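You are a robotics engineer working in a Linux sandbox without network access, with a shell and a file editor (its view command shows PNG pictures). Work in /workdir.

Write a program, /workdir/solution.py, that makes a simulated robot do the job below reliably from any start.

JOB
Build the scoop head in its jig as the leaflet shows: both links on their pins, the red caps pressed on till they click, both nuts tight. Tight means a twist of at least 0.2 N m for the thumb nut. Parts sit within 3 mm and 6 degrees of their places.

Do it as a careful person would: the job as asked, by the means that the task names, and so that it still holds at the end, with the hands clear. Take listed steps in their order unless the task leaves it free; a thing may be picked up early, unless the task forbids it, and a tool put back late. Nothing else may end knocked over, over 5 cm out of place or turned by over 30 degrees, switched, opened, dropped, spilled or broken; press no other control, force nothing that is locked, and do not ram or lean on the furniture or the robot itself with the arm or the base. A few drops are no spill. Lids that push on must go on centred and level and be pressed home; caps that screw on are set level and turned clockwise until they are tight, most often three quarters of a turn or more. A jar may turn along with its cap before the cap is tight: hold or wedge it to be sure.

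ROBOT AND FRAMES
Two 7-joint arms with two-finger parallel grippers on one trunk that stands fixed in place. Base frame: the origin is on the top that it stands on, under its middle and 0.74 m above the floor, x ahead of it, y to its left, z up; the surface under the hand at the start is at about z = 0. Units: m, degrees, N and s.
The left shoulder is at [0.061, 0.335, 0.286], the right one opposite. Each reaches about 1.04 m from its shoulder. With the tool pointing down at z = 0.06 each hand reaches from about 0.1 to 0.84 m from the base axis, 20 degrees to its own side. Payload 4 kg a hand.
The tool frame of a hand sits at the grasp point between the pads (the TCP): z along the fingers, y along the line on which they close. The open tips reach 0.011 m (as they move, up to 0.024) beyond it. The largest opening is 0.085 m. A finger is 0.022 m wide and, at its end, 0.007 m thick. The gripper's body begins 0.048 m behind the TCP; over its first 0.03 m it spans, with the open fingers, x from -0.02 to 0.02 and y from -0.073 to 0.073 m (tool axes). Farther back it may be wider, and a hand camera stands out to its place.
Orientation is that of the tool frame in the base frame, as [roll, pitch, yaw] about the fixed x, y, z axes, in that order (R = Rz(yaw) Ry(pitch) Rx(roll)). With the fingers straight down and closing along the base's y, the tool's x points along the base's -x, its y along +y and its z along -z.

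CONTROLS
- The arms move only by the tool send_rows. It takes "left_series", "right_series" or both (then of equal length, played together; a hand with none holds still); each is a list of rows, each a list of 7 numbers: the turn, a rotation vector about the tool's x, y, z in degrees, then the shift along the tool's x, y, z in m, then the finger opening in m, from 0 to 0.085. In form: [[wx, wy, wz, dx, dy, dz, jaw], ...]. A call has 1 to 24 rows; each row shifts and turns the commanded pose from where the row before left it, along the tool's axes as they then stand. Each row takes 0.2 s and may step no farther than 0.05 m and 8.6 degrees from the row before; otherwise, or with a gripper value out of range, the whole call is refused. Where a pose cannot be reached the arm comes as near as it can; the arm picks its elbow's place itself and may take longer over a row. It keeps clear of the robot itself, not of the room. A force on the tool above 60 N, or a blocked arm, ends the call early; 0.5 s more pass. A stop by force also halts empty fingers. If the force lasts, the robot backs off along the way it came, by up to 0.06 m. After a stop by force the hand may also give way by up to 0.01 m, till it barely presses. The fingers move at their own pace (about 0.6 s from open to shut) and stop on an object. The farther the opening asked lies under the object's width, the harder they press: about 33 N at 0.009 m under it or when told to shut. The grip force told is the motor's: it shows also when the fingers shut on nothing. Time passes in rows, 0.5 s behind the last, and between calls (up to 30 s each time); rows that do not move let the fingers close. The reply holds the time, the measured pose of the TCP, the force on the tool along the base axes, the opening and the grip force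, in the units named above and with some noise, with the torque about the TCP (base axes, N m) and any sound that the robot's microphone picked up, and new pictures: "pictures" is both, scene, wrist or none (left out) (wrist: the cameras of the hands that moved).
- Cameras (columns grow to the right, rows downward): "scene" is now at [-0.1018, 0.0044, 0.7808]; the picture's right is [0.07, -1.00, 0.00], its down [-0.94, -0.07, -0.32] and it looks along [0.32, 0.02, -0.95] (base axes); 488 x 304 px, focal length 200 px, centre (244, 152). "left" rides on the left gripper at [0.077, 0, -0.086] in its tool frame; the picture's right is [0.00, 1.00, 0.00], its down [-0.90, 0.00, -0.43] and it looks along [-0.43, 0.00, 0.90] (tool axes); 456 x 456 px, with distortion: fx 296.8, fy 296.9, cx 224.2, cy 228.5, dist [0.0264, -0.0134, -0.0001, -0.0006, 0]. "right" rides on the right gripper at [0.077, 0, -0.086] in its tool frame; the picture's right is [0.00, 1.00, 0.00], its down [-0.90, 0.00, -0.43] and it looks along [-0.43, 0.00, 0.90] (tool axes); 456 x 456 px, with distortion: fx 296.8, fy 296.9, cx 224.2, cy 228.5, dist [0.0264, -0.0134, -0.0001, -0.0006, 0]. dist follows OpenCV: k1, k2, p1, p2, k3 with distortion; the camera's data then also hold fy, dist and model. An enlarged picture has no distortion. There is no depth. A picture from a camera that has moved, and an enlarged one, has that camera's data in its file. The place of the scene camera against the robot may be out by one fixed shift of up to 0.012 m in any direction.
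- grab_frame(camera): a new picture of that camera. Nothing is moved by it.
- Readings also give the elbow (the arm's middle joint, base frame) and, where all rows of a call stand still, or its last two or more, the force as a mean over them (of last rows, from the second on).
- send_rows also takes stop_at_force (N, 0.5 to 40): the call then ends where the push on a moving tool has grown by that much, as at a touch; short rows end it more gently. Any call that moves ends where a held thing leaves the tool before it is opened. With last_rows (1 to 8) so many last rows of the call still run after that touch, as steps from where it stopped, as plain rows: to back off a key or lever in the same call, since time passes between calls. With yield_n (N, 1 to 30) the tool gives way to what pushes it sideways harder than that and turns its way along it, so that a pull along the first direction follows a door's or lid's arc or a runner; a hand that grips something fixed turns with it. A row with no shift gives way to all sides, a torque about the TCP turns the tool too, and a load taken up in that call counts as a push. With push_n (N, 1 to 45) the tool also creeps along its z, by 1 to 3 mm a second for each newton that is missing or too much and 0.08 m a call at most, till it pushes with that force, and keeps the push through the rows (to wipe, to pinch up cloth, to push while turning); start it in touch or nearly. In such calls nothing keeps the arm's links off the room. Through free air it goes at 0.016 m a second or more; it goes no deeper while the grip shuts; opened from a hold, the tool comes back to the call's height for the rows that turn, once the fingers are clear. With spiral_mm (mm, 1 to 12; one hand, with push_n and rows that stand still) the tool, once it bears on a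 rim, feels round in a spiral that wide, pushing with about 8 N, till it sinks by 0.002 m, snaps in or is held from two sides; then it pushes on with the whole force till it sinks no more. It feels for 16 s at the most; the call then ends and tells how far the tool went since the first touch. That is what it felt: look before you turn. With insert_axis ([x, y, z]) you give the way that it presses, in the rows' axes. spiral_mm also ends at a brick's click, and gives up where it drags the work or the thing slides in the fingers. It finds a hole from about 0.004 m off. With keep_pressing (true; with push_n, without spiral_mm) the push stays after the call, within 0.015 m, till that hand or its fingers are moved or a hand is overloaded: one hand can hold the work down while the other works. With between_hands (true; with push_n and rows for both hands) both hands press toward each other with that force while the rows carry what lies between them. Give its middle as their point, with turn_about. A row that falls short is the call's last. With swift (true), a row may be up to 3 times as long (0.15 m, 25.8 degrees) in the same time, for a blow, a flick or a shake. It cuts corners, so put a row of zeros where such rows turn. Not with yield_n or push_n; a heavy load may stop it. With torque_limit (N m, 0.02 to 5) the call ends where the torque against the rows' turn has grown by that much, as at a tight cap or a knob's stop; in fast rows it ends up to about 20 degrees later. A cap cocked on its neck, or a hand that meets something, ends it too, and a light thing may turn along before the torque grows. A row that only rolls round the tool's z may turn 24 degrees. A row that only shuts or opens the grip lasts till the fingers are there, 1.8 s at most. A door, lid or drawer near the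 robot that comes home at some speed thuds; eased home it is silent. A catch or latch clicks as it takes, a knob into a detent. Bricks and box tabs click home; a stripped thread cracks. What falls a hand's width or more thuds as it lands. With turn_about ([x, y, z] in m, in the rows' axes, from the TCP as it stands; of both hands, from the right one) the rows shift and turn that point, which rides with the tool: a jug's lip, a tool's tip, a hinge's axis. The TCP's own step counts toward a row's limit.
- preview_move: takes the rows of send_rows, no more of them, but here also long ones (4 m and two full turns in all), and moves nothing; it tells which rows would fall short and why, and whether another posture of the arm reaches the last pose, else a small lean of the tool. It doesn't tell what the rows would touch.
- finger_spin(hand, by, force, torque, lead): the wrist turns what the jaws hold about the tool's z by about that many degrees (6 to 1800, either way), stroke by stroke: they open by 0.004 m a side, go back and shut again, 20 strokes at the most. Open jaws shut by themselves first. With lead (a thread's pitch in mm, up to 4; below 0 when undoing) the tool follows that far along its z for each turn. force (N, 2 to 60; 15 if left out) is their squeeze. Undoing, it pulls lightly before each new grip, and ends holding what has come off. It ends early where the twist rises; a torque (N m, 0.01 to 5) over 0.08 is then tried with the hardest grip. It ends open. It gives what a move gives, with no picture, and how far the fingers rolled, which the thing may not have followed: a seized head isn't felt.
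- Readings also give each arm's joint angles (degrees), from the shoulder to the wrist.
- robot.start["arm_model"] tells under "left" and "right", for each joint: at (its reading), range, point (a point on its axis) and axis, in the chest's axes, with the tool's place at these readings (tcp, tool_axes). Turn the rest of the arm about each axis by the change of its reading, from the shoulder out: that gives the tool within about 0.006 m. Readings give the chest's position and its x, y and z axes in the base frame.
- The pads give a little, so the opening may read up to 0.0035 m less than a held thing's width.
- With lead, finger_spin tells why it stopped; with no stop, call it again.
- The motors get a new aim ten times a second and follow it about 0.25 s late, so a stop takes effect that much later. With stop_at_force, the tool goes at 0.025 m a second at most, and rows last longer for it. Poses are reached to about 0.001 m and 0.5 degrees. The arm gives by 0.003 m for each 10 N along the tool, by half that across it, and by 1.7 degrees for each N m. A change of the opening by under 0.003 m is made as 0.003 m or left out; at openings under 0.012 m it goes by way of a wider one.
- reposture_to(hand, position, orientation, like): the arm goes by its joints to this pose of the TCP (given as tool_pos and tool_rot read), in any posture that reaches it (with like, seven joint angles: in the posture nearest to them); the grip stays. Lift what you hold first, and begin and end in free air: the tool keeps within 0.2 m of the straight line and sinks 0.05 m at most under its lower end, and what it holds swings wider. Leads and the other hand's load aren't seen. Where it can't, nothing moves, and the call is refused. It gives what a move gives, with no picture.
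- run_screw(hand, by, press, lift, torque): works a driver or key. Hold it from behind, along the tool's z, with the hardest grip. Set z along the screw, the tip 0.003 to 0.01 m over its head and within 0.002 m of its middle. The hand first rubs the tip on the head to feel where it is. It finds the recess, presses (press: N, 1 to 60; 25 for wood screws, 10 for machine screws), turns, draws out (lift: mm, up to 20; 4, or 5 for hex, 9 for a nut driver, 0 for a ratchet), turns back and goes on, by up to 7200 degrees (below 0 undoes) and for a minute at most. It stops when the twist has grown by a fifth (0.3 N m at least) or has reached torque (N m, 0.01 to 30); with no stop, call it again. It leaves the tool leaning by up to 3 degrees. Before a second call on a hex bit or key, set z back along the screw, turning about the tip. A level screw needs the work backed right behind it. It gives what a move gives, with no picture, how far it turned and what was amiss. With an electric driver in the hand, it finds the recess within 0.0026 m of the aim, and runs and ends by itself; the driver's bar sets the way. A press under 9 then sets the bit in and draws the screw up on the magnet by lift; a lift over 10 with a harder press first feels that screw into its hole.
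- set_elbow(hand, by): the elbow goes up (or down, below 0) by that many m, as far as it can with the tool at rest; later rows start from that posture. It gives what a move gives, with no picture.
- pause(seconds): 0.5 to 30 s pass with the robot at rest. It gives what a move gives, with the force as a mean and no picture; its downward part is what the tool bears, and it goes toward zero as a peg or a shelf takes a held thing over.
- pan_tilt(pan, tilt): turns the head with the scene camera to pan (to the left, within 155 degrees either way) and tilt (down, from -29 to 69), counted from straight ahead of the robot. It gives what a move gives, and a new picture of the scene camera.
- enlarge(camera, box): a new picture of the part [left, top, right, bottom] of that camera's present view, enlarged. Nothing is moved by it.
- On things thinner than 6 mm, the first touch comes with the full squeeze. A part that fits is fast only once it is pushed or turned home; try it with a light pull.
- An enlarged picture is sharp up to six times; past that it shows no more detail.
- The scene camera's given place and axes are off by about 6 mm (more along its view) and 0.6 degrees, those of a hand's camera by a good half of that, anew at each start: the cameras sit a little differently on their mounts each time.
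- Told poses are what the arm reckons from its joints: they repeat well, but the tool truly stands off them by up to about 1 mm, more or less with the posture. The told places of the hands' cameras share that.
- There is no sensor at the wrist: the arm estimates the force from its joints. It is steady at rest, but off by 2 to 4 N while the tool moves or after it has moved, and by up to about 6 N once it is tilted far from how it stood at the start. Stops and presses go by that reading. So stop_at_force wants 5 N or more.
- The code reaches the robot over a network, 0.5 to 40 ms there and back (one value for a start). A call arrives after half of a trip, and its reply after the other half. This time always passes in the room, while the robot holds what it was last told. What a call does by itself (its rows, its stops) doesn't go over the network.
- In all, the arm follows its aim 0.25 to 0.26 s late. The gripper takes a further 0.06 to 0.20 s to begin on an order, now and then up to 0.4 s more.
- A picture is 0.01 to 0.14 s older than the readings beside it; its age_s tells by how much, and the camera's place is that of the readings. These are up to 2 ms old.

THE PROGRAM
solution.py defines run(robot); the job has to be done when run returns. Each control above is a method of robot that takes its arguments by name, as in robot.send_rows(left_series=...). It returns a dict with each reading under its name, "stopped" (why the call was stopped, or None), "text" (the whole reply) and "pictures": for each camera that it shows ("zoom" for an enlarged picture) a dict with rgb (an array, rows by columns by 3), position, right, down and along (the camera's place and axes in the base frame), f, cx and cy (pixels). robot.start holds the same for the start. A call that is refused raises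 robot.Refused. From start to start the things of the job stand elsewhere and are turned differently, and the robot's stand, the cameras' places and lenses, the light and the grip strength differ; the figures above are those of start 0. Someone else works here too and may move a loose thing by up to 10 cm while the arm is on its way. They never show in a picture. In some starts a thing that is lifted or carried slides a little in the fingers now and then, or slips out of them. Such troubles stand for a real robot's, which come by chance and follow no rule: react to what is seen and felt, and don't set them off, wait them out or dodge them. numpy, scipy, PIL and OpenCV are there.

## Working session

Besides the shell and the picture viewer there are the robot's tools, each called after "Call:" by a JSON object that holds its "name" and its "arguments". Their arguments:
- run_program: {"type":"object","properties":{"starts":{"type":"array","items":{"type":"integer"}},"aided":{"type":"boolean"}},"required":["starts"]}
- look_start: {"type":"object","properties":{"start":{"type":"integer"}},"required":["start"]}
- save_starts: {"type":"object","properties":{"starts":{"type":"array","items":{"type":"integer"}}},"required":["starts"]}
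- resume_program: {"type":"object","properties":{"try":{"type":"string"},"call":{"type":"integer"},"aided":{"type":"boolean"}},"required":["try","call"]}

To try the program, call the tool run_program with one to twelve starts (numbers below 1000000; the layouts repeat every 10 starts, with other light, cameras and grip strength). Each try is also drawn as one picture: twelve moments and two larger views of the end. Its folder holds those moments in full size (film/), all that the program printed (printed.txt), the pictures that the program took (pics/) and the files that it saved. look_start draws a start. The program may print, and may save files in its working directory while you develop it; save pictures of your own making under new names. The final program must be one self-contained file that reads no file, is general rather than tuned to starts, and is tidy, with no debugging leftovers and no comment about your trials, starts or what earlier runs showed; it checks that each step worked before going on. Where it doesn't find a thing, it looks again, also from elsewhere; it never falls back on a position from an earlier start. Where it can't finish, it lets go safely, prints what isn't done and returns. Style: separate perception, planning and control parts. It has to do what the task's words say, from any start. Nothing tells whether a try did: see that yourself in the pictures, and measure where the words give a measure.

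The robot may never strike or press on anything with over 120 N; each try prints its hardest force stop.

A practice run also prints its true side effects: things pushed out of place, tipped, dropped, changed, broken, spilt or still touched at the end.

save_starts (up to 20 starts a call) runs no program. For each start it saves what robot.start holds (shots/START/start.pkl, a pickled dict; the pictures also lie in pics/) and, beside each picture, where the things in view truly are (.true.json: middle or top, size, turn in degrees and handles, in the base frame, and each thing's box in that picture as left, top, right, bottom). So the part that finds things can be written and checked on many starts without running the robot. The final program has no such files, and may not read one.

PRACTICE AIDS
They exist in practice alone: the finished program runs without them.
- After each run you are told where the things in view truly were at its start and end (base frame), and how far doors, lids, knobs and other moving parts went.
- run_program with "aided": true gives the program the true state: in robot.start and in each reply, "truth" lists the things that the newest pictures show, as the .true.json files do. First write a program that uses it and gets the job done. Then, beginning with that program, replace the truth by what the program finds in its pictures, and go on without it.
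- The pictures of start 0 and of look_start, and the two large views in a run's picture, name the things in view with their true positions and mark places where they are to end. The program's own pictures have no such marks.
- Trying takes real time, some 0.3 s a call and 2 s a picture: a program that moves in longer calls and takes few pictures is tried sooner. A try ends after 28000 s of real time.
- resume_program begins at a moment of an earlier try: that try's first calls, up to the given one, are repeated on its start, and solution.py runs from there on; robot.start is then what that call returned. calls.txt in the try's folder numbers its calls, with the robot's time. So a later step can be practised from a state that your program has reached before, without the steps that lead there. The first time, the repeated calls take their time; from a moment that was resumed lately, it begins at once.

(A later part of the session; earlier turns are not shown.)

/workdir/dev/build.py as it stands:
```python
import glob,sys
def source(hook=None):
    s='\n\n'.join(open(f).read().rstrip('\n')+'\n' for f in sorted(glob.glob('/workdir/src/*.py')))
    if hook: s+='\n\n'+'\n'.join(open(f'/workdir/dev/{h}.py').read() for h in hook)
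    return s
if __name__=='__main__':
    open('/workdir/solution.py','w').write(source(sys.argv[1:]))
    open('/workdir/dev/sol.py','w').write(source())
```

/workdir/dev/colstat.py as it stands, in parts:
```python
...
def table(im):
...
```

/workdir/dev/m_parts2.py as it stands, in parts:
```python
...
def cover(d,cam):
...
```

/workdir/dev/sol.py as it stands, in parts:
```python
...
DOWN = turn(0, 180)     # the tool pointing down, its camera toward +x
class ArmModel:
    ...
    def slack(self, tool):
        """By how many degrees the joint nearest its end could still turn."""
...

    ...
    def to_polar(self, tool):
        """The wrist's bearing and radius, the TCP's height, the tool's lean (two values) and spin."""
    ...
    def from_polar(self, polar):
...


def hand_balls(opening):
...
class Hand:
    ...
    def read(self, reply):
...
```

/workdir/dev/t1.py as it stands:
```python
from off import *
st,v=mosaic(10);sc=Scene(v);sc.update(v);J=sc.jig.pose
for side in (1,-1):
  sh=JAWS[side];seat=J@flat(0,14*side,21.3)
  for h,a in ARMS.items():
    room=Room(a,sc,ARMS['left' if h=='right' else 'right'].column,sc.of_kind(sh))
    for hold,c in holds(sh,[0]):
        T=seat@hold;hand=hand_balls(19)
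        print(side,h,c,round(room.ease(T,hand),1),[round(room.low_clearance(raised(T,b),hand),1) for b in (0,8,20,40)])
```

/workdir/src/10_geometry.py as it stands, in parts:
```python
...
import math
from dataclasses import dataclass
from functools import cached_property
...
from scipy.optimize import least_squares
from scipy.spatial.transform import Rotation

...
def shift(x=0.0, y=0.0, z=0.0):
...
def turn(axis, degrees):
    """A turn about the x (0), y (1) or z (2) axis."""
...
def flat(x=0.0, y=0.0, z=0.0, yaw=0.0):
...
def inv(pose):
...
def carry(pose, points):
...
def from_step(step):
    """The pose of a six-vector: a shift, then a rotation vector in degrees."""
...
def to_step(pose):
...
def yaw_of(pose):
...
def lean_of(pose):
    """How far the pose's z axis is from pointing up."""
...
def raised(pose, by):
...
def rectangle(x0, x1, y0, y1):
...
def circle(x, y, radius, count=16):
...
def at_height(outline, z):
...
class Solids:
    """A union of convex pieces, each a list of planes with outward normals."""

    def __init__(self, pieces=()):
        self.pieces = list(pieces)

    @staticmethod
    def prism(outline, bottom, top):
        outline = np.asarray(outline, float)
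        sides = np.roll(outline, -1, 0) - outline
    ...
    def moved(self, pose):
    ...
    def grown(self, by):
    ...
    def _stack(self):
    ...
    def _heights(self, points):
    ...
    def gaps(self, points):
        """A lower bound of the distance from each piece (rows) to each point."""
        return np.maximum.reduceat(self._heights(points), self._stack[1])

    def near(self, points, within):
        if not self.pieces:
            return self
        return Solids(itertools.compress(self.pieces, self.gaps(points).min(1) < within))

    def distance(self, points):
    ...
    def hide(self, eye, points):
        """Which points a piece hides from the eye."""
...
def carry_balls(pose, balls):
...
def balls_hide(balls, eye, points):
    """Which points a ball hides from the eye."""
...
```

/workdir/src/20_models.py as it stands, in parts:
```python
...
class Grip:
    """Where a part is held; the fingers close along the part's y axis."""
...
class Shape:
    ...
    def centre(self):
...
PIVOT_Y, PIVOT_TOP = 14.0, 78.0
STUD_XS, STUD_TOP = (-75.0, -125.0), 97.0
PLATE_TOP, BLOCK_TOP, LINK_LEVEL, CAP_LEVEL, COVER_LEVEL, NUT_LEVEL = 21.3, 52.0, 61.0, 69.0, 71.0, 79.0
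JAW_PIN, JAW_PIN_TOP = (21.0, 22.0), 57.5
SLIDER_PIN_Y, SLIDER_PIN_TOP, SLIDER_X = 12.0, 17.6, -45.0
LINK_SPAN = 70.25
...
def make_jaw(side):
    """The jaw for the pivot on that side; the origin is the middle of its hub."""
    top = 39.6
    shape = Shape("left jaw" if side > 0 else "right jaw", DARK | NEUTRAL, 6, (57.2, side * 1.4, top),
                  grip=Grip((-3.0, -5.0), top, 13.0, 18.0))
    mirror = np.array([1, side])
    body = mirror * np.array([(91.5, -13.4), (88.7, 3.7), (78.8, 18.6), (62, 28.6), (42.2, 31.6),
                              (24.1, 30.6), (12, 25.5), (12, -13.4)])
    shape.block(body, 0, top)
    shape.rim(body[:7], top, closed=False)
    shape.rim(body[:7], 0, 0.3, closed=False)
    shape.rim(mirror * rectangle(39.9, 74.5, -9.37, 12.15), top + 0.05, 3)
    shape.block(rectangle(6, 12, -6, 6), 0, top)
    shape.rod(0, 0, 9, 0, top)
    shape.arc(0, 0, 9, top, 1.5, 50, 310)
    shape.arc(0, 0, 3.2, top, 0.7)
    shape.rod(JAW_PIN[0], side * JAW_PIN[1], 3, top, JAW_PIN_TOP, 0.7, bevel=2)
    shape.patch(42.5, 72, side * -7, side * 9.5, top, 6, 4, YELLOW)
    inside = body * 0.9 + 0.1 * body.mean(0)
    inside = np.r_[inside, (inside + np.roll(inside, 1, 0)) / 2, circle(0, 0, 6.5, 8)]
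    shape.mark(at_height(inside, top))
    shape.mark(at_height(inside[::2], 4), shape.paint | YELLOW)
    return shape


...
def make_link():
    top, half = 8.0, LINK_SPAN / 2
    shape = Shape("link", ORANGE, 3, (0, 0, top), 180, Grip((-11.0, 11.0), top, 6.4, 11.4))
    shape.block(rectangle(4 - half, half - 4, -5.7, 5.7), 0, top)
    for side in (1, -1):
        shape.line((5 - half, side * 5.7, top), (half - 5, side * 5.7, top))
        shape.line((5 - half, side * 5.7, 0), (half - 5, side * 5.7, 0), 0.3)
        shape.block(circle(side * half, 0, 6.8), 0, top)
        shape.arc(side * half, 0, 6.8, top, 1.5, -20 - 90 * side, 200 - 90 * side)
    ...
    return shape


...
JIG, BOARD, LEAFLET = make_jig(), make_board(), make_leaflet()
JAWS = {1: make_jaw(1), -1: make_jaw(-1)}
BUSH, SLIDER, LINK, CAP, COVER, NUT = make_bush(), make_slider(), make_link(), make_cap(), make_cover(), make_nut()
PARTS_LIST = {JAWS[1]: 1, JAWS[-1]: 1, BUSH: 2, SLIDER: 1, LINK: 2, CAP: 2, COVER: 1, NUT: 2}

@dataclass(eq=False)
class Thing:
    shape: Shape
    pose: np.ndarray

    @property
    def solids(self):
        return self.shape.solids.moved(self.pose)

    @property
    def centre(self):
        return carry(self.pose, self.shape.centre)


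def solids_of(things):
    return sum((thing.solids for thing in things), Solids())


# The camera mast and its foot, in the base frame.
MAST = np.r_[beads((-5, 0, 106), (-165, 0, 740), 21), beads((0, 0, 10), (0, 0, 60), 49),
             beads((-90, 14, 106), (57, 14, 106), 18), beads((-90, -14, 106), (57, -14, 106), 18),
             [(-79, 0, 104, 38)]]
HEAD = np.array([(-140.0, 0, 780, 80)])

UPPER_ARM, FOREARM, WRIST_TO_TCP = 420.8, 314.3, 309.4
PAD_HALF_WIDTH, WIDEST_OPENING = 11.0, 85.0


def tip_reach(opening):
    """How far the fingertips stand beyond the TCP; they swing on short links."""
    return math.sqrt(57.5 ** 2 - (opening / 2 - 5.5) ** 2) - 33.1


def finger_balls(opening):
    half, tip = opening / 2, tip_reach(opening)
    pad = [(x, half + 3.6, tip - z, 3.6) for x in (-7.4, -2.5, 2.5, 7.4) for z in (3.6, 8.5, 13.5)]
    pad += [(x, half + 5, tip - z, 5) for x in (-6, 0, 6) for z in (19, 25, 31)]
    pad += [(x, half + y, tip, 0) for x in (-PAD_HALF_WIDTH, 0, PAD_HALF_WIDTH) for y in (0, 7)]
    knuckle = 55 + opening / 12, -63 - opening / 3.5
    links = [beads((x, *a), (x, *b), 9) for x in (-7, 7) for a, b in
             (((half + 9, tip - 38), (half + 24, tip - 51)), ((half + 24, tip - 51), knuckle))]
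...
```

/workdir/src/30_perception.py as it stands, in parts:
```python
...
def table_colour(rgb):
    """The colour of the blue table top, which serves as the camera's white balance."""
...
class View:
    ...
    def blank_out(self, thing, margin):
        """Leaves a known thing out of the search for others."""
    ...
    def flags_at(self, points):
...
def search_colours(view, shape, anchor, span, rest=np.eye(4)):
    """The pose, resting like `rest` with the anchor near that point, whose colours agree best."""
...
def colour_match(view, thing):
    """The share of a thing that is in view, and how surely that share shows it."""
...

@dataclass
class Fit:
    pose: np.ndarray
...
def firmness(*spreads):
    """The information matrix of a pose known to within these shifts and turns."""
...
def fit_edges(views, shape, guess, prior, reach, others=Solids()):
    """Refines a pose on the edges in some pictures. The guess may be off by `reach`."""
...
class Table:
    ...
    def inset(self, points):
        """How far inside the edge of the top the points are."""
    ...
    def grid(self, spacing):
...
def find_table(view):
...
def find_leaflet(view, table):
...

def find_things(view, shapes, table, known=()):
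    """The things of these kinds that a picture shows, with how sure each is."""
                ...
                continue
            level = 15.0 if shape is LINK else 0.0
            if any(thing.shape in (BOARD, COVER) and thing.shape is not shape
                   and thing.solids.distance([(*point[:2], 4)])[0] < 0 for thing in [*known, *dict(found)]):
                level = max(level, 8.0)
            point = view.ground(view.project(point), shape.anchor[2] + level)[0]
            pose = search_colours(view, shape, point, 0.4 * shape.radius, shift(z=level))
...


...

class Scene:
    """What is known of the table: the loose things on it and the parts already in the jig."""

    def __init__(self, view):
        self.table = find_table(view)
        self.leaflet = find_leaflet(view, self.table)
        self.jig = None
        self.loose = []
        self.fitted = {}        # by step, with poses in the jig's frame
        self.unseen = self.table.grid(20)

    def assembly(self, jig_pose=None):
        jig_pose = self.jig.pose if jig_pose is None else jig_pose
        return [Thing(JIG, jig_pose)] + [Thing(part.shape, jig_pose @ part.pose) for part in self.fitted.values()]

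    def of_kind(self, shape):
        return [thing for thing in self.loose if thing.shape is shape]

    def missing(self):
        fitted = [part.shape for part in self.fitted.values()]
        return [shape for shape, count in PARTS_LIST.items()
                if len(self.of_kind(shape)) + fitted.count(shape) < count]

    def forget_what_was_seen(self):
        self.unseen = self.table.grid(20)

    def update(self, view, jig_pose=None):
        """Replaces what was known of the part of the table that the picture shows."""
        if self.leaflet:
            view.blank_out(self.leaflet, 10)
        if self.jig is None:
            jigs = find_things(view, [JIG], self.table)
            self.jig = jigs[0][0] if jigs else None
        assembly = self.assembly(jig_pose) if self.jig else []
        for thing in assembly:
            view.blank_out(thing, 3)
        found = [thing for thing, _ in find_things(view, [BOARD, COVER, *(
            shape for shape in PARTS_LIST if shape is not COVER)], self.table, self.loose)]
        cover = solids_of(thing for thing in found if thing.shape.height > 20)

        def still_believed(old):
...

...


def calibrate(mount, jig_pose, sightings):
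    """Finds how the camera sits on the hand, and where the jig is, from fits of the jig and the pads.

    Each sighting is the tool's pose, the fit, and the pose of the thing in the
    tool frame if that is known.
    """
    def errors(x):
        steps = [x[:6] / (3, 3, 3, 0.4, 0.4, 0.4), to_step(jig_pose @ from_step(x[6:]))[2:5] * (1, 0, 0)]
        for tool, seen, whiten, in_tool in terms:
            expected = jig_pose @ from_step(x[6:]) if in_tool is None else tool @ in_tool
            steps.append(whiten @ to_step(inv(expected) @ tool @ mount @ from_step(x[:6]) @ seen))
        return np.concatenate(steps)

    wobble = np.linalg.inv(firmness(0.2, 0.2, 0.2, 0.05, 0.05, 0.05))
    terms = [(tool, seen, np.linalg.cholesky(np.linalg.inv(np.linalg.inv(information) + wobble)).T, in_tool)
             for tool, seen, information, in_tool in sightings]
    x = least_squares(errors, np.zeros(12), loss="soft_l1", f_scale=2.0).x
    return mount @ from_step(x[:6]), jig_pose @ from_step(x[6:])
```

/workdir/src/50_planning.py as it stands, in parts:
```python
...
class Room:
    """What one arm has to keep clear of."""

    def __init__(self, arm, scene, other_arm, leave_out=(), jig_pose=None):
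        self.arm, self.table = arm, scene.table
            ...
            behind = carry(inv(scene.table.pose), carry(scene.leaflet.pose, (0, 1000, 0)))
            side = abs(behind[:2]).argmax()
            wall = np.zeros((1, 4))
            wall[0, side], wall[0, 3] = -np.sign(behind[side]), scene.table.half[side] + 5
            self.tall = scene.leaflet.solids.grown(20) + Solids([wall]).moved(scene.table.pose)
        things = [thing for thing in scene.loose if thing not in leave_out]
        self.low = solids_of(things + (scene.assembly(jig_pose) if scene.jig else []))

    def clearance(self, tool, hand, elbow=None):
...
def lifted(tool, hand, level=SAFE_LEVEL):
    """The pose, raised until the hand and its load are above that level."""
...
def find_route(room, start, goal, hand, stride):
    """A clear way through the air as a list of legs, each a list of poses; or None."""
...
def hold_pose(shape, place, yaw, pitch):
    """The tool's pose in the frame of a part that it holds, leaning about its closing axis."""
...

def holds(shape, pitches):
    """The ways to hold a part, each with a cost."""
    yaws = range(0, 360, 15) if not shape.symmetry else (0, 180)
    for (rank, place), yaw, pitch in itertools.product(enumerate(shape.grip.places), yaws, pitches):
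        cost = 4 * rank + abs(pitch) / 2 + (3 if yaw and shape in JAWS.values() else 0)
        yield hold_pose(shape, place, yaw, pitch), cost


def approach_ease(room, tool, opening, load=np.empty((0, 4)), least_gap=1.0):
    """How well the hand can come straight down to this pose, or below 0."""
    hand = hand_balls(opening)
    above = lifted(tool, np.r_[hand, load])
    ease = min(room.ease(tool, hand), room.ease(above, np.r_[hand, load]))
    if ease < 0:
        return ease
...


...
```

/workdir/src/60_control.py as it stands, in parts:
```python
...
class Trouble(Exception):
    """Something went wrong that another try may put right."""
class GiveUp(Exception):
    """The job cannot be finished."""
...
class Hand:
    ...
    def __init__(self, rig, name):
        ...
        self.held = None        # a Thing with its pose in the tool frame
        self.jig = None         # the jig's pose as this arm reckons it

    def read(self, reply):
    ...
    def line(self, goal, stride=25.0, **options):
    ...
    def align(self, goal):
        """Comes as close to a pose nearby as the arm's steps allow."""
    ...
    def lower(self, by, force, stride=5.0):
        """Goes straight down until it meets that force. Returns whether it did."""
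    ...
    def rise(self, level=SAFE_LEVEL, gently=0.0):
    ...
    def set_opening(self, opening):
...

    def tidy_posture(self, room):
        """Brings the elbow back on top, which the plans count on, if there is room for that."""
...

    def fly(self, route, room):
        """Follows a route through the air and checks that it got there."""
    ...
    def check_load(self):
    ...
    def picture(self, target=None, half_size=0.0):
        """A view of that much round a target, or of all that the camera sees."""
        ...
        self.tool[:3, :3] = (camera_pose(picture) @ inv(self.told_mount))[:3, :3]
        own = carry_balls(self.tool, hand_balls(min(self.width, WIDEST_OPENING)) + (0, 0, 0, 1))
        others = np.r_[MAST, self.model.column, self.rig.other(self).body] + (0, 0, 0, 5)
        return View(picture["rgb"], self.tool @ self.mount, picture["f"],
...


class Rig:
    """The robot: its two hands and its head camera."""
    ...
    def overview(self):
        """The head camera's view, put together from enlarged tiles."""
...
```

View /workdir/pics/a.png

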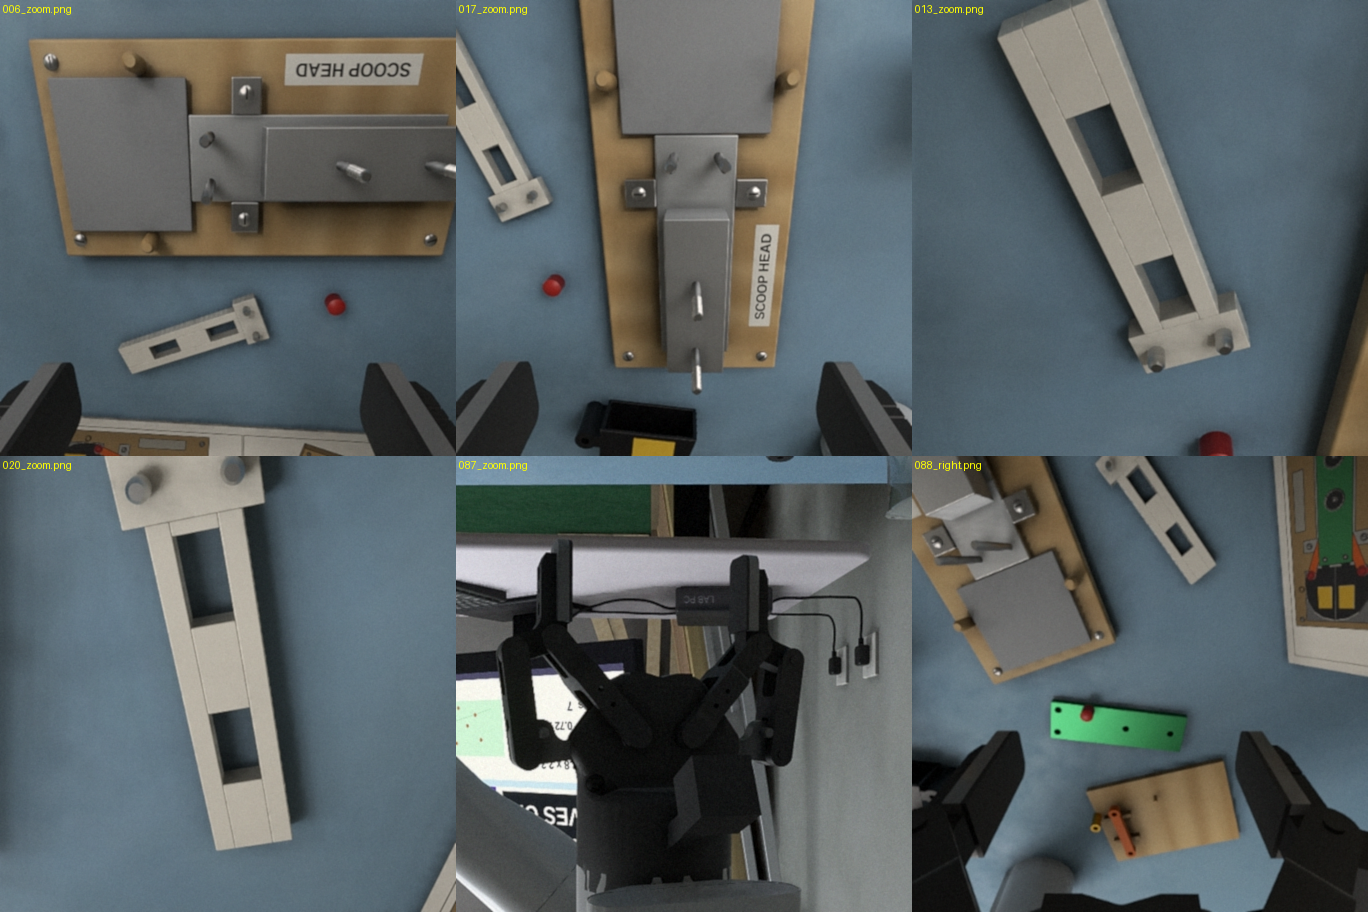

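```bash
cd /workdir; python3 - <<'E'
import re
def sub(f,a,b,n=1):
    s=open(f).read(); assert s.count(a)>=1,(f,a); open(f,'w').write(s.replace(a,b) if n==0 else s.replace(a,b,n))
# exact-ish distance for prisms: every piece ends with its top and bottom plane
sub('src/10_geometry.py','''    """A union of convex pieces, each a list of planes with outward normals."""''',
'''    """A union of prisms, each a list of planes with outward normals: its walls, then its two ends."""''')
sub('src/10_geometry.py','''        """A lower bound of the distance from each piece (rows) to each point."""
        return np.maximum.reduceat(self._heights(points), self._stack[1])

    def near(self, points, within):
        if not self.pieces:
            return self
        return Solids(itertools.compress(self.pieces, self.gaps(points).min(1) < within))
''','''        """About the distance from each piece (rows) to each point; below 0 inside."""
        starts = self._stack[1]
        ends = starts + [len(piece) - 2 for piece in self.pieces]
        both = np.maximum.reduceat(self._heights(points), np.c_[starts, ends].ravel())
        walls, lids = both[::2], both[1::2]
        return np.where((walls > 0) & (lids > 0), np.hypot(walls, lids), np.maximum(walls, lids))
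''')
sub('src/50_planning.py','''            side = abs(behind[:2]).argmax()
            wall = np.zeros((1, 4))
            wall[0, side], wall[0, 3] = -np.sign(behind[side]), scene.table.half[side] + 5
            self.tall = scene.leaflet.solids.grown(20) + Solids([wall]).moved(scene.table.pose)
''','''            side = abs(behind[:2]).argmax()
            facing = turn(2, 90 * side + (0 if behind[side] > 0 else 180))
            wall = Solids.prism(rectangle(scene.table.half[side] + 5, 3000, -3000, 3000), -1000, 3000)
            self.tall = scene.leaflet.solids.grown(20) + wall.moved(scene.table.pose @ facing)
''')
sub('src/20_models.py','Grip((-3.0, -5.0), top, 13.0, 18.0)','Grip((-3.0, -5.0), top, 12.5, 18.0)')
E
python3 dev/build.py; cd dev; python3 t1.py | head -4; python3 t_plan.py
```

```text
1 left 0.0 17.7 [2.1, 5.8, 6.2, 12.3]
1 left 3.0 17.7 [2.1, 5.8, 6.2, 12.3]
1 left 4.0 17.5 [1.8, 5.4, 6.6, 12.7]
1 left 7.0 17.5 [1.8, 5.4, 6.6, 12.7]
10 jig [233.7  63.3] -91 missing [link] unseen 1080
     cover:L42R33 slider:L34R44 left jaw:L44(r5@15) link:L40(r1@45) right jaw:L24R41 cap:L40R56 cap:L43R37 bush:L33(r7@35) nut:L29(r18@25) nut:(l18@25)R44 bush:(l8@45)R40 2.5
11 jig [ 237.5 -224.3] -90 missing [bush, link, cap, cover, nut] unseen 1122
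     slider:L42R41 left jaw: right jaw:L26(r23@15) cap:L56(r5@25) nut:L46R42 bush:(l16@25)R46 link:L37R37 1.4
12 jig [198.9 102.6] -135 missing [link, cap] unseen 1277
     left jaw:L43R41 slider:(l-5@55)R11 right jaw:L29R37 cap:L47R56 nut:L36R53 bush:L31R26 nut:L38(r0@15) cover:L34 bush:(l18@25)(r18@25) link:L38(r11@35) 2.0
13 jig [414.3 -81.1] 0 missing [cover] unseen 963
     slider:(l-4@25)R44 left jaw:L27R44 right jaw:L44R20 cap:(l17@25)R33 link:(l8@45)(r23@15) bush:L37R47 link:(l-17@55)(r-15@35) nut:L56R50 cap:(l23@15)(r23@15) nut:L56(r10@35) bush:(r13@35) 2.7
14 jig [ 216.  -131.2] -89 missing [bush, link, nut] unseen 1145
     slider:(l13@35)R44 left jaw:L21(r7@45) cap:(l8@25)(r-5@25) cover:L56R31 right jaw:L21R35 nut:(l11@15)R36 cap:L41R42 link:(l1@55)(r7@15) bush:L51(r10@35) 2.7
15 jig [ 235.8 -227.7] -90 missing [left jaw, bush, link, nut] unseen 1139
     slider:L40R38 right jaw:L26(r31@0) cover:(r17@25) link:L38R36 cap:(l14@15)R17 cap:(l5@45)(r23@15) nut:L49R41 bush:(l4@35)(r23@15) 2.9
16 jig [ 307.  -198.5] -45 missing [] unseen 1196
     slider:L37 cap:L46R34 left jaw:(l8@45)R24 link:(l-4@15)R32 cover:R38 link:(l-9@55)R47 right jaw:L35(r0@15) cap:(l-2@25)R37 nut:L38R36 bush:L40R30 nut:(l18@25)R42 bush:(l23@15)R32 2.5
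17 jig [ 233.1 -222.1] -90 missing [left jaw, link, nut] unseen 1157
     slider:L22R32 right jaw:L32(r31@0) nut:(l8@45)R36 cover:(l23@15)R20 cap:(l1@45)R33 cap:(l0@25)(r0@25) link:(l13@35)R36 bush:(l23@15)(r8@45) bush:L33R27 3.9
18 jig [ 216.5 -115. ] -90 missing [link] unseen 1188
     slider:L30R44 cover:L27(r8@45) left jaw:L38(r8@35) cap:(l23@15)(r19@15) right jaw:(l4@15) cap:(l18@25)R44 nut:(l12@35)R54 nut:L54R43 bush:(l13@15)(r19@15) bush:L51R27 link:(l11@35)R47 3.8
19 jig [224.8  71.5] -90 missing [link] unseen 1214
     slider:L27(r9@25) right jaw:L32R41 cover:L40R46 link:(l-6@25)(r-8@55) cap:L31R33 cap:L55R47 left jaw:L22R24 nut:(l10@35)R46 nut:(l14@15)(r18@25) bush:(l-5@35)(r-5@25) bush:L33(r11@35) 2.9
```

```bash
cd /workdir; python3 - <<'E'
def sub(f,a,b):
    s=open(f).read(); assert s.count(a)==1,(f,a,s.count(a)); open(f,'w').write(s.replace(a,b))
def cut(f,a,b,new):
    s=open(f).read(); i=s.index(a); j=s.index(b,i) if b else len(s); open(f,'w').write(s[:i]+new+s[j:])
P='src/30_perception.py'
cut(P,'class Scene:','def calibrate(','''class Scene:
    """What is known of the table: the loose things on it and the parts already in the jig."""

    def __init__(self, view):
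        self.table = find_table(view)
        self.leaflet = find_leaflet(view, self.table)
        self.jig = None
        self.loose = []
        self.fitted = {}        # by step, with poses in the jig's frame
        self.cells = self.table.grid(20)
        self.seen, self.bare = np.zeros((2, len(self.cells)), bool)

    def assembly(self):
        if self.jig is None:
            return []
        return [self.jig] + [Thing(part.shape, self.jig.pose @ part.pose) for part in self.fitted.values()]

    def of_kind(self, shape):
        return [thing for thing in self.loose if thing.shape is shape]

    def nearest(self, shape, point, within):
        near = [thing for thing in self.of_kind(shape) if math.dist(thing.centre, point) < within]
        return min(near, key=lambda thing: math.dist(thing.centre, point), default=None)

    def riders(self, part):
        """The loose parts that lie on this one."""
        return [thing for thing in self.loose if thing.shape.radius < part.shape.radius and thing.shape.grip
                and part.solids.distance([(*thing.centre[:2], part.centre[2])])[0] < 4]

    def update(self, view):
        """Replaces what was known of the part of the table that the picture shows."""
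        if self.leaflet:
            view.blank_out(self.leaflet, 10)
        if self.jig is None:
            self.jig = next((jig for jig, _ in find_things(view, [JIG], self.table)), None)
        for thing in self.assembly():
            view.blank_out(thing, 3)
        found = [thing for thing, _ in find_things(view, [BOARD, COVER, *(
            shape for shape in PARTS_LIST if shape is not COVER)], self.table, self.loose)]
        screens = solids_of(thing for thing in found if thing.shape.height > 20).grown(-1)

        def still_believed(old):
            if any(new.shape is old.shape and math.dist(new.centre, old.centre) < 25 + old.shape.radius / 2
                   for new in found):
                return False
            points = carry(old.pose, old.shape.marks)
            return ((view.flags_at(points) == BLOCKED) | screens.hide(view.eye, points)).mean() > 0.1

        self.loose = [thing for thing in self.loose if still_believed(thing)] + found
        placed = [part.shape for part in self.fitted.values()]
        for shape, count in {**PARTS_LIST, BOARD: 2}.items():
            for stale in self.of_kind(shape)[::-1][count - placed.count(shape):]:
                self.loose.remove(stale)
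        flags = view.flags_at(self.cells[:, None] + at_height(circle(0, 0, 9, 6), 0))
        shown = (flags != BLOCKED).all(1) & ~screens.hide(view.eye, self.cells)
        self.bare[shown] = (flags[shown] & BLUE > 0).all(1)
        self.seen |= shown & (view.flags_at(self.cells[:, None] + at_height(circle(0, 0, 22, 6), 10)) != BLOCKED).all(1)

    def measure_jig(self, views, others=Solids()):
        """Refits the jig. Returns whether it was found about where it was."""
        others += solids_of(self.assembly()[1:] + [thing for thing in self.loose if thing.shape.height > 30])
        fit = fit_edges(views, JIG, self.jig.pose, firmness(2, 2, 1, 0.1, 0.1, 0.5), 3, others)
        if fit.support > 0.4:
            self.jig.pose = fit.pose
        return fit.support > 0.4

    def measure_fitted(self, views, name, prior, others=Solids()):
        """Fits a part in the jig; the result is in the jig's frame."""
        part = self.fitted[name]
        others += solids_of([self.jig] + [Thing(other.shape, self.jig.pose @ other.pose)
                                          for other in self.fitted.values() if other is not part]).grown(-0.5)
        fit = fit_edges(views, part.shape, self.jig.pose @ part.pose, prior, 3, others)
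        return Fit(inv(self.jig.pose) @ fit.pose, fit.information, fit.support)


def measure_loose(views, part, others):
    """Fits a loose part in two or more pictures. It may lie on the table or on something flat."""
    ray = part.centre - views[0].eye
    levels = {0.0, 8.0, 15.0} if part.shape is LINK else {0.0, 8.0}
    prior = firmness(3, 3, 1.5, 0.7, 0.7, 3 if part.shape.symmetry else 0.1)
    guesses = [shift(*ray * (level - part.pose[2, 3]) / ray[2]) @ part.pose for level in levels]
    return max((fit_edges(views, part.shape, guess, prior, 2.5, others) for guess in guesses),
               key=lambda fit: fit.support)


''')
cut(P,'def calibrate(',None,'''def calibrate(mount, jig_pose, sightings):
    """Finds how the camera sits on the hand, and where the jig is.

    Each sighting is the tool's pose and a fit of the jig that was made with the old mount.
    """
    def errors(x):
        jig = jig_pose @ from_step(x[6:])
        steps = [x[:6] / (3, 3, 3, 0.4, 0.4, 0.4), [jig[2, 3] / 0.5, jig[2, 0] / 0.002, jig[2, 1] / 0.002]]
        steps += [whiten @ to_step(inv(jig) @ tool @ mount @ from_step(x[:6]) @ seen) for tool, seen, whiten in terms]
        return np.concatenate(steps)

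    wobble = np.linalg.inv(firmness(0.2, 0.2, 0.2, 0.05, 0.05, 0.05))
    terms = [(tool, inv(tool @ mount) @ fit.pose,
              np.linalg.cholesky(np.linalg.inv(np.linalg.inv(fit.information) + wobble)).T)
             for tool, fit in sightings]
    x = least_squares(errors, np.zeros(12), loss="soft_l1", f_scale=2.0).x
    return mount @ from_step(x[:6]), jig_pose @ from_step(x[6:])
''')
sub(P,'''            level = 15.0 if shape is LINK else 0.0
            if any(thing.shape in (BOARD, COVER) and thing.shape is not shape
                   and thing.solids.distance([(*point[:2], 4)])[0] < 0 for thing in [*known, *dict(found)]):
                level = max(level, 8.0)
''','''            level = 0.0 if shape in (JIG, BOARD, COVER) else resting_level(view, shape, point)
''')
sub(P,'def find_things(view, shapes, table, known=()):','''def resting_level(view, shape, point):
    """How high a part lies, going by the colours round it: the table, a board or the cover."""
    flags = view.flags_at(point + at_height(circle(0, 0, min(shape.radius + 4, 24), 24), 0))
    if (flags & (WOOD | GREEN) > 0).sum() <= 0.6 * (flags & BLUE > 0).sum():
        return 0.0
    return 15.0 if shape is LINK else 8.0


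def find_things(view, shapes, table):''')
sub(P,'''if shape is not COVER)], self.table, self.loose)]''','''if shape is not COVER)], self.table)]''')
sub('src/20_models.py','Grip((-11.0, 11.0), top, 6.4, 11.4)','Grip((-11.0,), top, 6.4, 11.4)')

L='src/50_planning.py'
sub(L,'def __init__(self, arm, scene, other_arm, leave_out=(), jig_pose=None):','def __init__(self, arm, scene, other_arm, leave_out=()):')
sub(L,'''        things = [thing for thing in scene.loose if thing not in leave_out]
        self.low = solids_of(things + (scene.assembly(jig_pose) if scene.jig else []))
''','''        self.low = solids_of([thing for thing in scene.loose if thing not in leave_out] + scene.assembly())
''')
cut(L,'def holds(shape, pitches):','def approach_ease(','''def holds(shape, pitches):
    """The ways to hold a part, each with a cost."""
    for (rank, place), yaw, pitch in itertools.product(
            enumerate(shape.grip.places), (0, 180) if shape.symmetry else (0,), pitches):
        cost = 4 * rank + abs(pitch) / 2 + (3 if yaw and shape in JAWS.values() else 0)
        yield hold_pose(shape, place, yaw, pitch), cost


def same_turns(shape):
    """The turns that leave a part as it was."""
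    return [turn(2, yaw) for yaw in range(0, 360, shape.symmetry or 15)]


''')
cut(L,'@dataclass\nclass Plan:',None,'''@dataclass(eq=False)
class Plan:
    """A part, the arm that takes it and how, and the pose that the part is to be given."""
    part: Thing
    arm: ArmModel
    spin: np.ndarray
    hold: np.ndarray
    opening: float
    merit: float
    goal: np.ndarray = None
    direct: bool = True     # whether the goal is the seat, or a better place to take the part from

    @property
    def grasp(self):
        return self.part.pose @ self.spin @ self.hold


def grasps(room, part, ways):
    """The grasps with which this arm can take a part where it lies, with some holds and their costs."""
    for (hold, cost), spin in itertools.product(ways, same_turns(part.shape)):
        for play in (12, 6):
            opening = part.shape.grip.width + play
            ease = approach_ease(room, part.pose @ spin @ hold, opening)
            if ease > 0:
                yield Plan(part, room.arm, spin, hold, opening, ease - cost + play / 2)
                break


def best_turn(room, shape, pose, hold, play, least_gap):
    """How well a held part can be put down there, and the pose for it; a round one may be turned."""
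    load = carry_balls(inv(hold), shape.balls)
    poses = [pose] if shape.symmetry else [pose @ spin for spin in same_turns(shape)]
    return max(((approach_ease(room, pose @ hold, shape.grip.width + play, load, least_gap)
                 + 0.05 * room.arm.slack(pose @ hold), pose) for pose in poses), key=lambda item: item[0])


def seatings(room, shape, seat):
    """The upright holds with which this arm can seat a part: the hold, its cost, the seat."""
    found = [(hold, cost, *best_turn(room, shape, seat, hold, 1, -0.6)) for hold, cost in holds(shape, [0])]
    return [(hold, cost - ease, goal) for hold, cost, ease, goal in found if ease > 0]


def direct_plans(room, part, ways):
    """The ways for this arm to take a part from above and put it straight in its seat."""
    for hold, cost, goal in ways:
        for plan in grasps(room, part, [(hold, cost)]):
            plan.goal = goal
            yield plan


def free_poses(scene, part, near):
    """Poses on the bare table with room all round the part, the nearest to a point first."""
    shape = part.shape
    own = part.solids.distance(scene.cells + (0, 0, part.centre[2])) < 25
    taken = cKDTree(scene.cells[~(scene.bare | own & scene.seen) | (scene.table.inset(scene.cells) < 40), :2])
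    things = solids_of([thing for thing in scene.loose if thing is not part] + scene.assembly())
    outline = shape.balls[::3, :3] * (1, 1, 0)
    spots = scene.cells[taken.query(scene.cells[:, :2])[0] > 38][::3]
    for spot in sorted(spots, key=lambda spot: math.dist(spot[:2], near[:2])):
        for yaw in range(0, shape.symmetry or 1, 30):
            pose = flat(*spot, yaw) @ shift(*-shape.centre[:2])
            points = carry(pose, outline)
            if taken.query(points[:, :2])[0].min() > 28 and things.distance(points + (0, 0, 4)).min() > 30:
                yield pose


def staging_plans(rooms, scene, part, ways):
    """Ways to move a part to a place from which it can be seated; `ways` are each arm's seatings."""
    shape = part.shape
    pitches = [0] + [sign * pitch for pitch in (15, 25, 35, 45, 55) for sign in (1, -1)]
    options = [sorted(grasps(room, part, list(holds(shape, pitches))), key=lambda plan: -plan.merit)
               for room in rooms]
    options = [(room, plan) for room, plans in zip(rooms, options) for plan in plans[:4 if shape.symmetry else 1]]
    options.sort(key=lambda option: -option[1].merit)

    def good_place(pose):
        return any(plan.merit > 25 for room, seats in zip(rooms, ways)
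                   for plan in direct_plans(room, Thing(shape, pose), seats[:2]))

    near = (2 * scene.jig.centre + part.centre) / 3
    places = list(itertools.islice(filter(good_place, free_poses(scene, part, near)), 40)) if options else []
    for room, plan in options:
        for place in places:
            ease, goal = best_turn(room, shape, place, plan.hold, 8, 1)
            if ease > 5:
                yield replace(plan, goal=goal, direct=False)


def can_carry(room, plan):
    hand = np.r_[hand_balls(plan.part.shape.grip.width), carry_balls(inv(plan.hold), plan.part.shape.balls)]
    return find_route(room, lifted(plan.grasp, hand), lifted(plan.goal @ plan.hold, hand), hand, 50) is not None


# ---- where to look from, and where to wait ----------------------------------

def look_pose(mount, target, distance, attitude, slant):
    """The tool's pose from which the camera sees the target, `slant` away from along the tool."""
    ray = np.array([-math.sin(math.radians(slant)), 0, math.cos(math.radians(slant))])
    return shift(*target) @ attitude @ shift(*-(mount[:3, 3] + distance * ray))


def attitudes(yaw_step, leans):
    """Attitudes of the tool, each leaning this much toward four sides."""
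    for lean, yaw in itertools.product(leans, range(0, 360, yaw_step)):
        for axis, sign in itertools.product((0, 1), (1, -1)) if lean else [(0, 1)]:
            yield turn(2, yaw) @ turn(axis, sign * lean) @ DOWN


def angle_between(a, b):
    return math.degrees(math.acos(np.clip(((a[:3, :3] * b[:3, :3]).sum() - 1) / 2, -1, 1)))


def sees(room, tool, mount, points, hand):
    """Which of the points the camera sees from there."""
    camera = tool @ mount
    seen = carry(inv(camera), points)
    inside = (abs(seen[:, :2]).max(1) < 0.68 * seen[:, 2]) & (seen[:, 2] < 480)
    balls = np.r_[room.balls, room.arm.column, carry_balls(tool, hand[::4] + (0, 0, 0, 4))]
    inside[inside] = ~(balls_hide(balls, camera[:3, 3], points[inside]) | room.tall.grown(-15).hide(
        camera[:3, 3], points[inside]))
    return inside


def viewpoints(room, mount, hand, points, distance, candidates, slant=15.0):
    """Those of the candidate attitudes, as poses, from which the arm can safely look at the points."""
    for attitude in candidates:
        tool = lifted(look_pose(mount, points.mean(0), distance, attitude, slant), hand)
        if room.ease(tool, hand) > 3 and sees(room, tool, mount, points, hand).mean() > 0.8:
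            yield tool


def spread_out(poses, count):
    """Some of the poses, with attitudes as unlike as can be."""
    chosen = poses[:1]
    while len(chosen) < min(count, len(poses)):
        chosen.append(max(poses, key=lambda pose: min(angle_between(pose, other) for other in chosen)
                          - 0.7 * (180 - lean_of(pose))))
    return chosen


def search_view(room, mount, hand, cells):
    """The pose from which this arm sees most of these cells, and which of them it sees."""
    best = None, np.zeros(len(cells), bool)
    for target in cells[::max(1, len(cells) // 14)]:
        for tool in viewpoints(room, mount, hand, target[None], 330, attitudes(60, (0, 25)), 10):
            seen = sees(room, tool, mount, cells, hand)
            if seen.sum() > best[1].sum():
                best = tool, seen
    return best


def waiting_poses(room, hand):
    """Poses at this arm's own side of the table, the most out of the way first."""
    arm = room.arm
    poses = [arm.from_polar([-arm.sign * bearing, radius, height, 0, 0, spin]) for bearing, radius, height, spin
             in itertools.product((75, 55, 35, 15, 95, 115), (290, 360), (260, 330), (0, 90, -90))]
    return [pose for pose in poses if room.ease(pose, hand) > 8]
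''')
sub('src/10_geometry.py','from dataclasses import dataclass','from dataclasses import dataclass, replace')
sub('src/10_geometry.py','from scipy.spatial.transform','from scipy.spatial import cKDTree\nfrom scipy.spatial.transform')
C='src/60_control.py'
sub(C,'''        self.jig = None         # the jig's pose as this arm reckons it
''','''        self.calibrated = False
        self.waiting = False    # whether it stands out of the other's way
''')
sub(C,'''        own = carry_balls(self.tool, hand_balls(min(self.width, WIDEST_OPENING)) + (0, 0, 0, 1))
''','''        if target is None:
            self.table_colour = table_colour(picture["rgb"])
        opening = self.held.shape.grip.width + 2.2 if self.held else min(self.width, WIDEST_OPENING)
        own = carry_balls(self.tool, hand_balls(opening) + (0, 0, 0, 1))
''')
E
cat > src/70_job.py <<'E'
# =============================================================================
# The job
# =============================================================================

@dataclass
class Step:
    """One part of the leaflet's order. Heights are in the jig's frame."""
    name: str
    shape: Shape
    seat: object        # gives the part's pose in the jig from the parts fitted so far
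    entry: float        # the top of what it goes over


def jaw_pin(fitted, side):
    return carry(fitted[JAWS[side].name].pose, (JAW_PIN[0], side * JAW_PIN[1], 0))[:2]


def link_seat(fitted, side):
    """Between the slider's pin and the jaw's, true to the jaw's, which it meets first."""
    front, back = jaw_pin(fitted, side), carry(fitted["slider"].pose, (0, side * SLIDER_PIN_Y, 0))[:2]
    along = (front - back) / math.dist(front, back)
    return flat(*front - along * LINK_SPAN / 2, LINK_LEVEL, math.degrees(math.atan2(along[1], along[0])))


def leaflet_steps():
    sides, studs = {"left": 1, "right": -1}.items(), dict(zip(("front", "back"), STUD_XS)).items()
    pin_top = PLATE_TOP + JAW_PIN_TOP
    return [
        *(Step(f"{name} jaw", JAWS[side], lambda _, s=side: flat(0, s * PIVOT_Y, PLATE_TOP, s * 1.2), PIVOT_TOP)
          for name, side in sides),
        *(Step(f"{name} bush", BUSH, lambda _, x=x: shift(x, 0, BLOCK_TOP), STUD_TOP) for name, x in studs),
        Step("slider", SLIDER, lambda _: shift(SLIDER_X - 4, 0, BLOCK_TOP), STUD_TOP),
        *(Step(f"{name} link", LINK, lambda fitted, s=side: link_seat(fitted, s), pin_top) for name, side in sides),
        *(Step(f"{name} cap", CAP, lambda fitted, s=side: shift(*jaw_pin(fitted, s), CAP_LEVEL), pin_top)
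          for name, side in sides),
        Step("cover", COVER, lambda _: shift(z=COVER_LEVEL), STUD_TOP),
        *(Step(f"{name} nut", NUT, lambda _, x=x: shift(x, 0, NUT_LEVEL), STUD_TOP) for name, x in studs)]


class Worker:
    """Moves the hands about the table, looks for things and carries them."""

    def __init__(self, robot):
        self.rig = Rig(robot)
        view = self.rig.overview()
        self.scene = Scene(view)
        self.scene.update(view)

    # ---- getting about ----

    def room(self, hand, leave_out=(), as_if_alone=False):
        other = self.rig.other(hand)
        return Room(hand.model, self.scene, other.model.column if as_if_alone else other.body, leave_out)

    def try_to_go(self, hand, goal):
        room = self.room(hand)
        hand.tidy_posture(room)
        outline = np.r_[hand.outline, finger_balls(hand.opening)] if not hand.held else hand.outline
        route = find_route(room, hand.tool, goal, outline, 35 if hand.held else 45)
        if route is not None:
            hand.waiting = False
            hand.fly(route, room)
        return route is not None

    def go(self, hand, goal):
        """Takes a hand through the air. The other arm makes way if it has to."""
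        if not self.try_to_go(hand, goal):
            self.make_way(self.rig.other(hand))
            if not self.try_to_go(hand, goal):
                raise Trouble(f"no way was found for the {hand.name} arm")

    def make_way(self, hand):
        if not hand.waiting:
            hand.waiting = any(self.try_to_go(hand, pose) for pose in waiting_poses(self.room(hand), hand.outline)[:12])

    # ---- looking ----

    def look(self, hand, points, attitude, distance=225.0):
        """A wide view of some points, from about that attitude."""
        candidates = sorted([attitude @ shift(*-inv(attitude)[:3, 3] * -1), *attitudes(30, (0, 20, 40))],
                            key=lambda other: angle_between(attitude, other) + 180 - lean_of(other))
        room = self.room(hand, as_if_alone=True)
        for pose in itertools.islice(viewpoints(room, hand.mount, hand.outline, points, distance, candidates), 4):
            with suppress(Trouble):
                self.go(hand, pose)
                return hand.picture()
        raise Trouble(f"the {hand.name} hand found no place to look from")

    def calibrate(self, hand):
        """Learns how the hand's camera sits, from several views of the jig."""
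        scene, sightings = self.scene, []
        points = carry(scene.jig.pose, at_height(rectangle(-130, 70, -40, 40), 20))
        poses = list(viewpoints(self.room(hand, as_if_alone=True), hand.mount, hand_balls(WIDEST_OPENING), points, 270,
                                attitudes(30, (0, 20, 35)), 10))
        hand.opening = WIDEST_OPENING
        for pose in sorted(spread_out(poses, 4), key=lambda pose: hand.model.to_polar(pose)[5]):
            with suppress(Trouble):
                self.go(hand, pose)
                view = hand.picture()
                guess = scene.jig.pose if sightings else search_colours(view, JIG, carry(scene.jig.pose, JIG.anchor), 40)
                fit = fit_edges([view], JIG, guess, firmness(8, 8, 8, 1, 1, 3), 8, solids_of(scene.assembly()[1:]))
                if fit.support > 0.45:
                    sightings.append((hand.tool.copy(), fit))
                    scene.jig.pose = fit.pose
        if len(sightings) < 2:
            raise Trouble(f"the {hand.name} camera did not find the jig")
        hand.mount, scene.jig.pose = calibrate(hand.mount, scene.jig.pose, sightings)
        hand.calibrated = True

    def search(self, found):
        """Looks over the parts of the table not yet seen, then over all of it, until `found()`."""
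        scene = self.scene
        for _ in range(2):
            hidden = solids_of(scene.assembly()[:1] + [scene.leaflet] * bool(scene.leaflet))
            scene.seen |= hidden.distance(scene.cells + (0, 0, 5)) < 10
            while not found() and not scene.seen.all():
                cells = np.flatnonzero(~scene.seen)
                options = [(hand, *search_view(self.room(hand, as_if_alone=True), hand.mount, hand.outline,
                                               scene.cells[cells])) for hand in self.rig.hands]
                hand, pose, seen = max(options, key=lambda option: option[2].sum())
                if seen.sum() < 3:
                    break
                scene.seen[cells[seen]] = True
                with suppress(Trouble):
                    self.go(hand, pose)
                    scene.update(hand.picture())
            if found():
                return
            scene.seen[:] = False
            scene.update(self.rig.overview())
        if not found():
            raise GiveUp("a part is nowhere to be seen")

    def look_at_part(self, hand, plan):
        """Finds the plan's part again from close by."""
        part = plan.part
        view = self.look(hand, carry(part.pose, part.shape.marks[::5]), plan.grasp)
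        self.scene.update(view)
        found = self.scene.nearest(part.shape, part.centre, 150)
        if found is None or found is part:
            if found:
                self.scene.loose.remove(part)
            raise Trouble(f"the {part.shape.name} is not where it was")
        return found, view

    def look_at_load(self, hand):
        """Measures how the part lies in the fingers."""
        held = hand.held
        pose = hand.tool @ held.pose
        view = hand.picture(carry(pose, held.shape.centre), held.shape.radius + 8)
        yaw = 3 if held.shape in JAWS.values() else 0.5 if held.shape.symmetry else 0.1
        fit = fit_edges([view], held.shape, hand.tool @ held.pose, firmness(1.5, 0.5, 0.8, 0.3, 0.7, yaw), 2)
        held.pose = inv(hand.tool) @ fit.pose
        return fit

    # ---- choosing ----

    def choose(self, parts, seat, hands):
        """The best plan to get one of these parts to the seat, or to a place from which it can get there."""
        shape = parts[0].shape
        seat = self.scene.jig.pose @ seat
        ways = {hand: seatings(self.room(hand, parts, True), shape, seat) for hand in self.rig.hands}
        rooms = {(hand, part): self.room(hand, [part], True) for hand in self.rig.hands for part in parts}
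        plans = [(hand, plan) for hand in hands for part in parts
                 for plan in direct_plans(rooms[hand, part], part, ways[hand])]
        plans.sort(key=lambda item: angle_between(item[0].tool, item[1].grasp) / 15 - item[1].merit
                   - 8 * item[0].calibrated)
        staged = ((hand, plan) for part in parts for plan in staging_plans(
            [rooms[hand, part] for hand in self.rig.hands], self.scene, part, list(ways.values()))
            for hand in hands if hand.model is plan.arm)
        for hand, plan in itertools.chain(plans[:4], itertools.islice(staged, 12)):
            if can_carry(rooms[hand, plan.part], plan):
                return hand, plan
        raise Trouble(f"no way was found to take the {shape.name}")

    # ---- handling ----

    def pick(self, hand, plan, first_view):
        part, shape = plan.part, plan.part.shape
        over = shape.height - shape.grip.top + shape.grip.depth + 10
        hand.opening = plan.opening
        self.go(hand, lifted(plan.grasp, hand_balls(plan.opening)))
        hand.line(raised(plan.grasp, over), 20)
        view = hand.picture(part.centre, shape.radius + 12)
        others = solids_of([thing for thing in self.scene.loose if thing is not part and thing.shape is not BOARD]
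                           + self.scene.assembly()).grown(-1)
        part.pose = measure_loose([first_view, view], part, others).pose
        share, sureness = colour_match(view, part)
        if sureness < 0.55:
            raise Trouble(f"the {shape.name} has moved")
        hand.align(raised(plan.grasp, over))
        if hand.lower(hand.tool[2, 3] - plan.grasp[2, 3], 8):
            raise Trouble(f"the fingers met something at the {shape.name}")
        hand.set_opening(0)
        pose = inv(hand.tool) @ part.pose @ plan.spin
        slip = to_step(plan.hold @ pose)
        slip[[1, 3, 5]] = 0, 0, slip[5] * (shape in JAWS.values())
        hand.held = Thing(shape, inv(plan.hold) @ from_step(slip))
        self.scene.loose.remove(part)
        hand.check_load()
        hand.rise(gently=8)
        hand.check_load()

    def put_down(self, hand, pose):
        held = hand.held
        self.go(hand, lifted(pose @ inv(held.pose), hand.outline))
        goal = pose @ inv(held.pose)
        hand.line(raised(goal, 25), 20)
        hand.lower(20, 8)
        hand.lower(8, 6, 1.5)
        self.scene.loose.append(Thing(held.shape, pose))
        hand.release(8)

    def fetch(self, shape, seat):
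        """Gets a part of this kind into a hand that can seat it. Returns the hand and its plan."""
        for _ in range(4):
            self.search(lambda: self.scene.of_kind(shape))
            hand, plan = self.choose(self.scene.of_kind(shape), seat, self.rig.hands)
            if not hand.calibrated:
                self.calibrate(hand)
            part, view = self.look_at_part(hand, plan)
            try:
                hand, plan = self.choose([part], seat, [hand])
            except Trouble:
                continue
            self.pick(hand, plan, view)
            if plan.direct:
                return hand, plan
            self.put_down(hand, plan.goal)
        raise Trouble(f"the {shape.name} could not be brought to the jig")


class Job(Worker):
    """The steps of the leaflet."""

    def aim(self, hand, seat):
        """Looks at the jig and the held part. Returns the tool's pose with the part in its seat."""
        scene, held = self.scene, hand.held
        self.go(hand, lifted(scene.jig.pose @ seat @ inv(held.pose), hand.outline))
        self.look_at_load(hand)
        load = Thing(held.shape, hand.tool @ held.pose).solids
        views = [hand.picture()]
        if not scene.measure_jig(views, load):
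            raise Trouble("the jig is not where it was")
        return scene.jig.pose @ seat @ inv(held.pose)

    def insert(self, hand, step, seat):
        for _ in range(3):
            goal = self.aim(hand, seat)
            travel = step.entry - seat[2, 3]
            hand.align(raised(goal, travel + 3))
            hand.lower(hand.tool[2, 3] - goal[2, 3] + 3, 12, 3)
            if hand.tool[2, 3] - goal[2, 3] < 1.5:
                return
            hand.rise(gently=6)
        raise GiveUp(f"the {step.name} did not go on")

    def do(self, step):
        scene = self.scene
        hand, plan = self.fetch(step.shape, step.seat(scene.fitted))
        seat = inv(scene.jig.pose) @ plan.goal
        wanted = step.seat(scene.fitted)
        seat = wanted if step.shape.symmetry else wanted @ turn(2, yaw_of(seat))
        self.insert(hand, step, seat)
        scene.fitted[step.name] = Thing(step.shape, seat)
        hand.release(3)

    def run(self):
        self.search(lambda: self.scene.jig)
        for step in leaflet_steps():
            if step.name not in self.scene.fitted:
                self.do(step)


def run(robot):
    Job(robot).run()
E
python3 - <<'E'
def sub(f,a,b):
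    s=open(f).read(); assert s.count(a)==1,(f,a,s.count(a)); open(f,'w').write(s.replace(a,b))
sub('/workdir/src/10_geometry.py','from dataclasses','from contextlib import suppress\nfrom dataclasses')
sub('/workdir/src/70_job.py','attitude @ shift(*-inv(attitude)[:3, 3] * -1)','shift(*-attitude[:3, 3]) @ attitude')
sub('/workdir/src/60_control.py','''    def tidy_posture(''','''    def release(self, play):
        """Opens the fingers that much wider than the part, and leaves it."""
        self.set_opening(self.held.shape.grip.width + play)
        self.held = None
        self.rise(gently=16)

    def tidy_posture(''')
E
```

```text
(no output)
```

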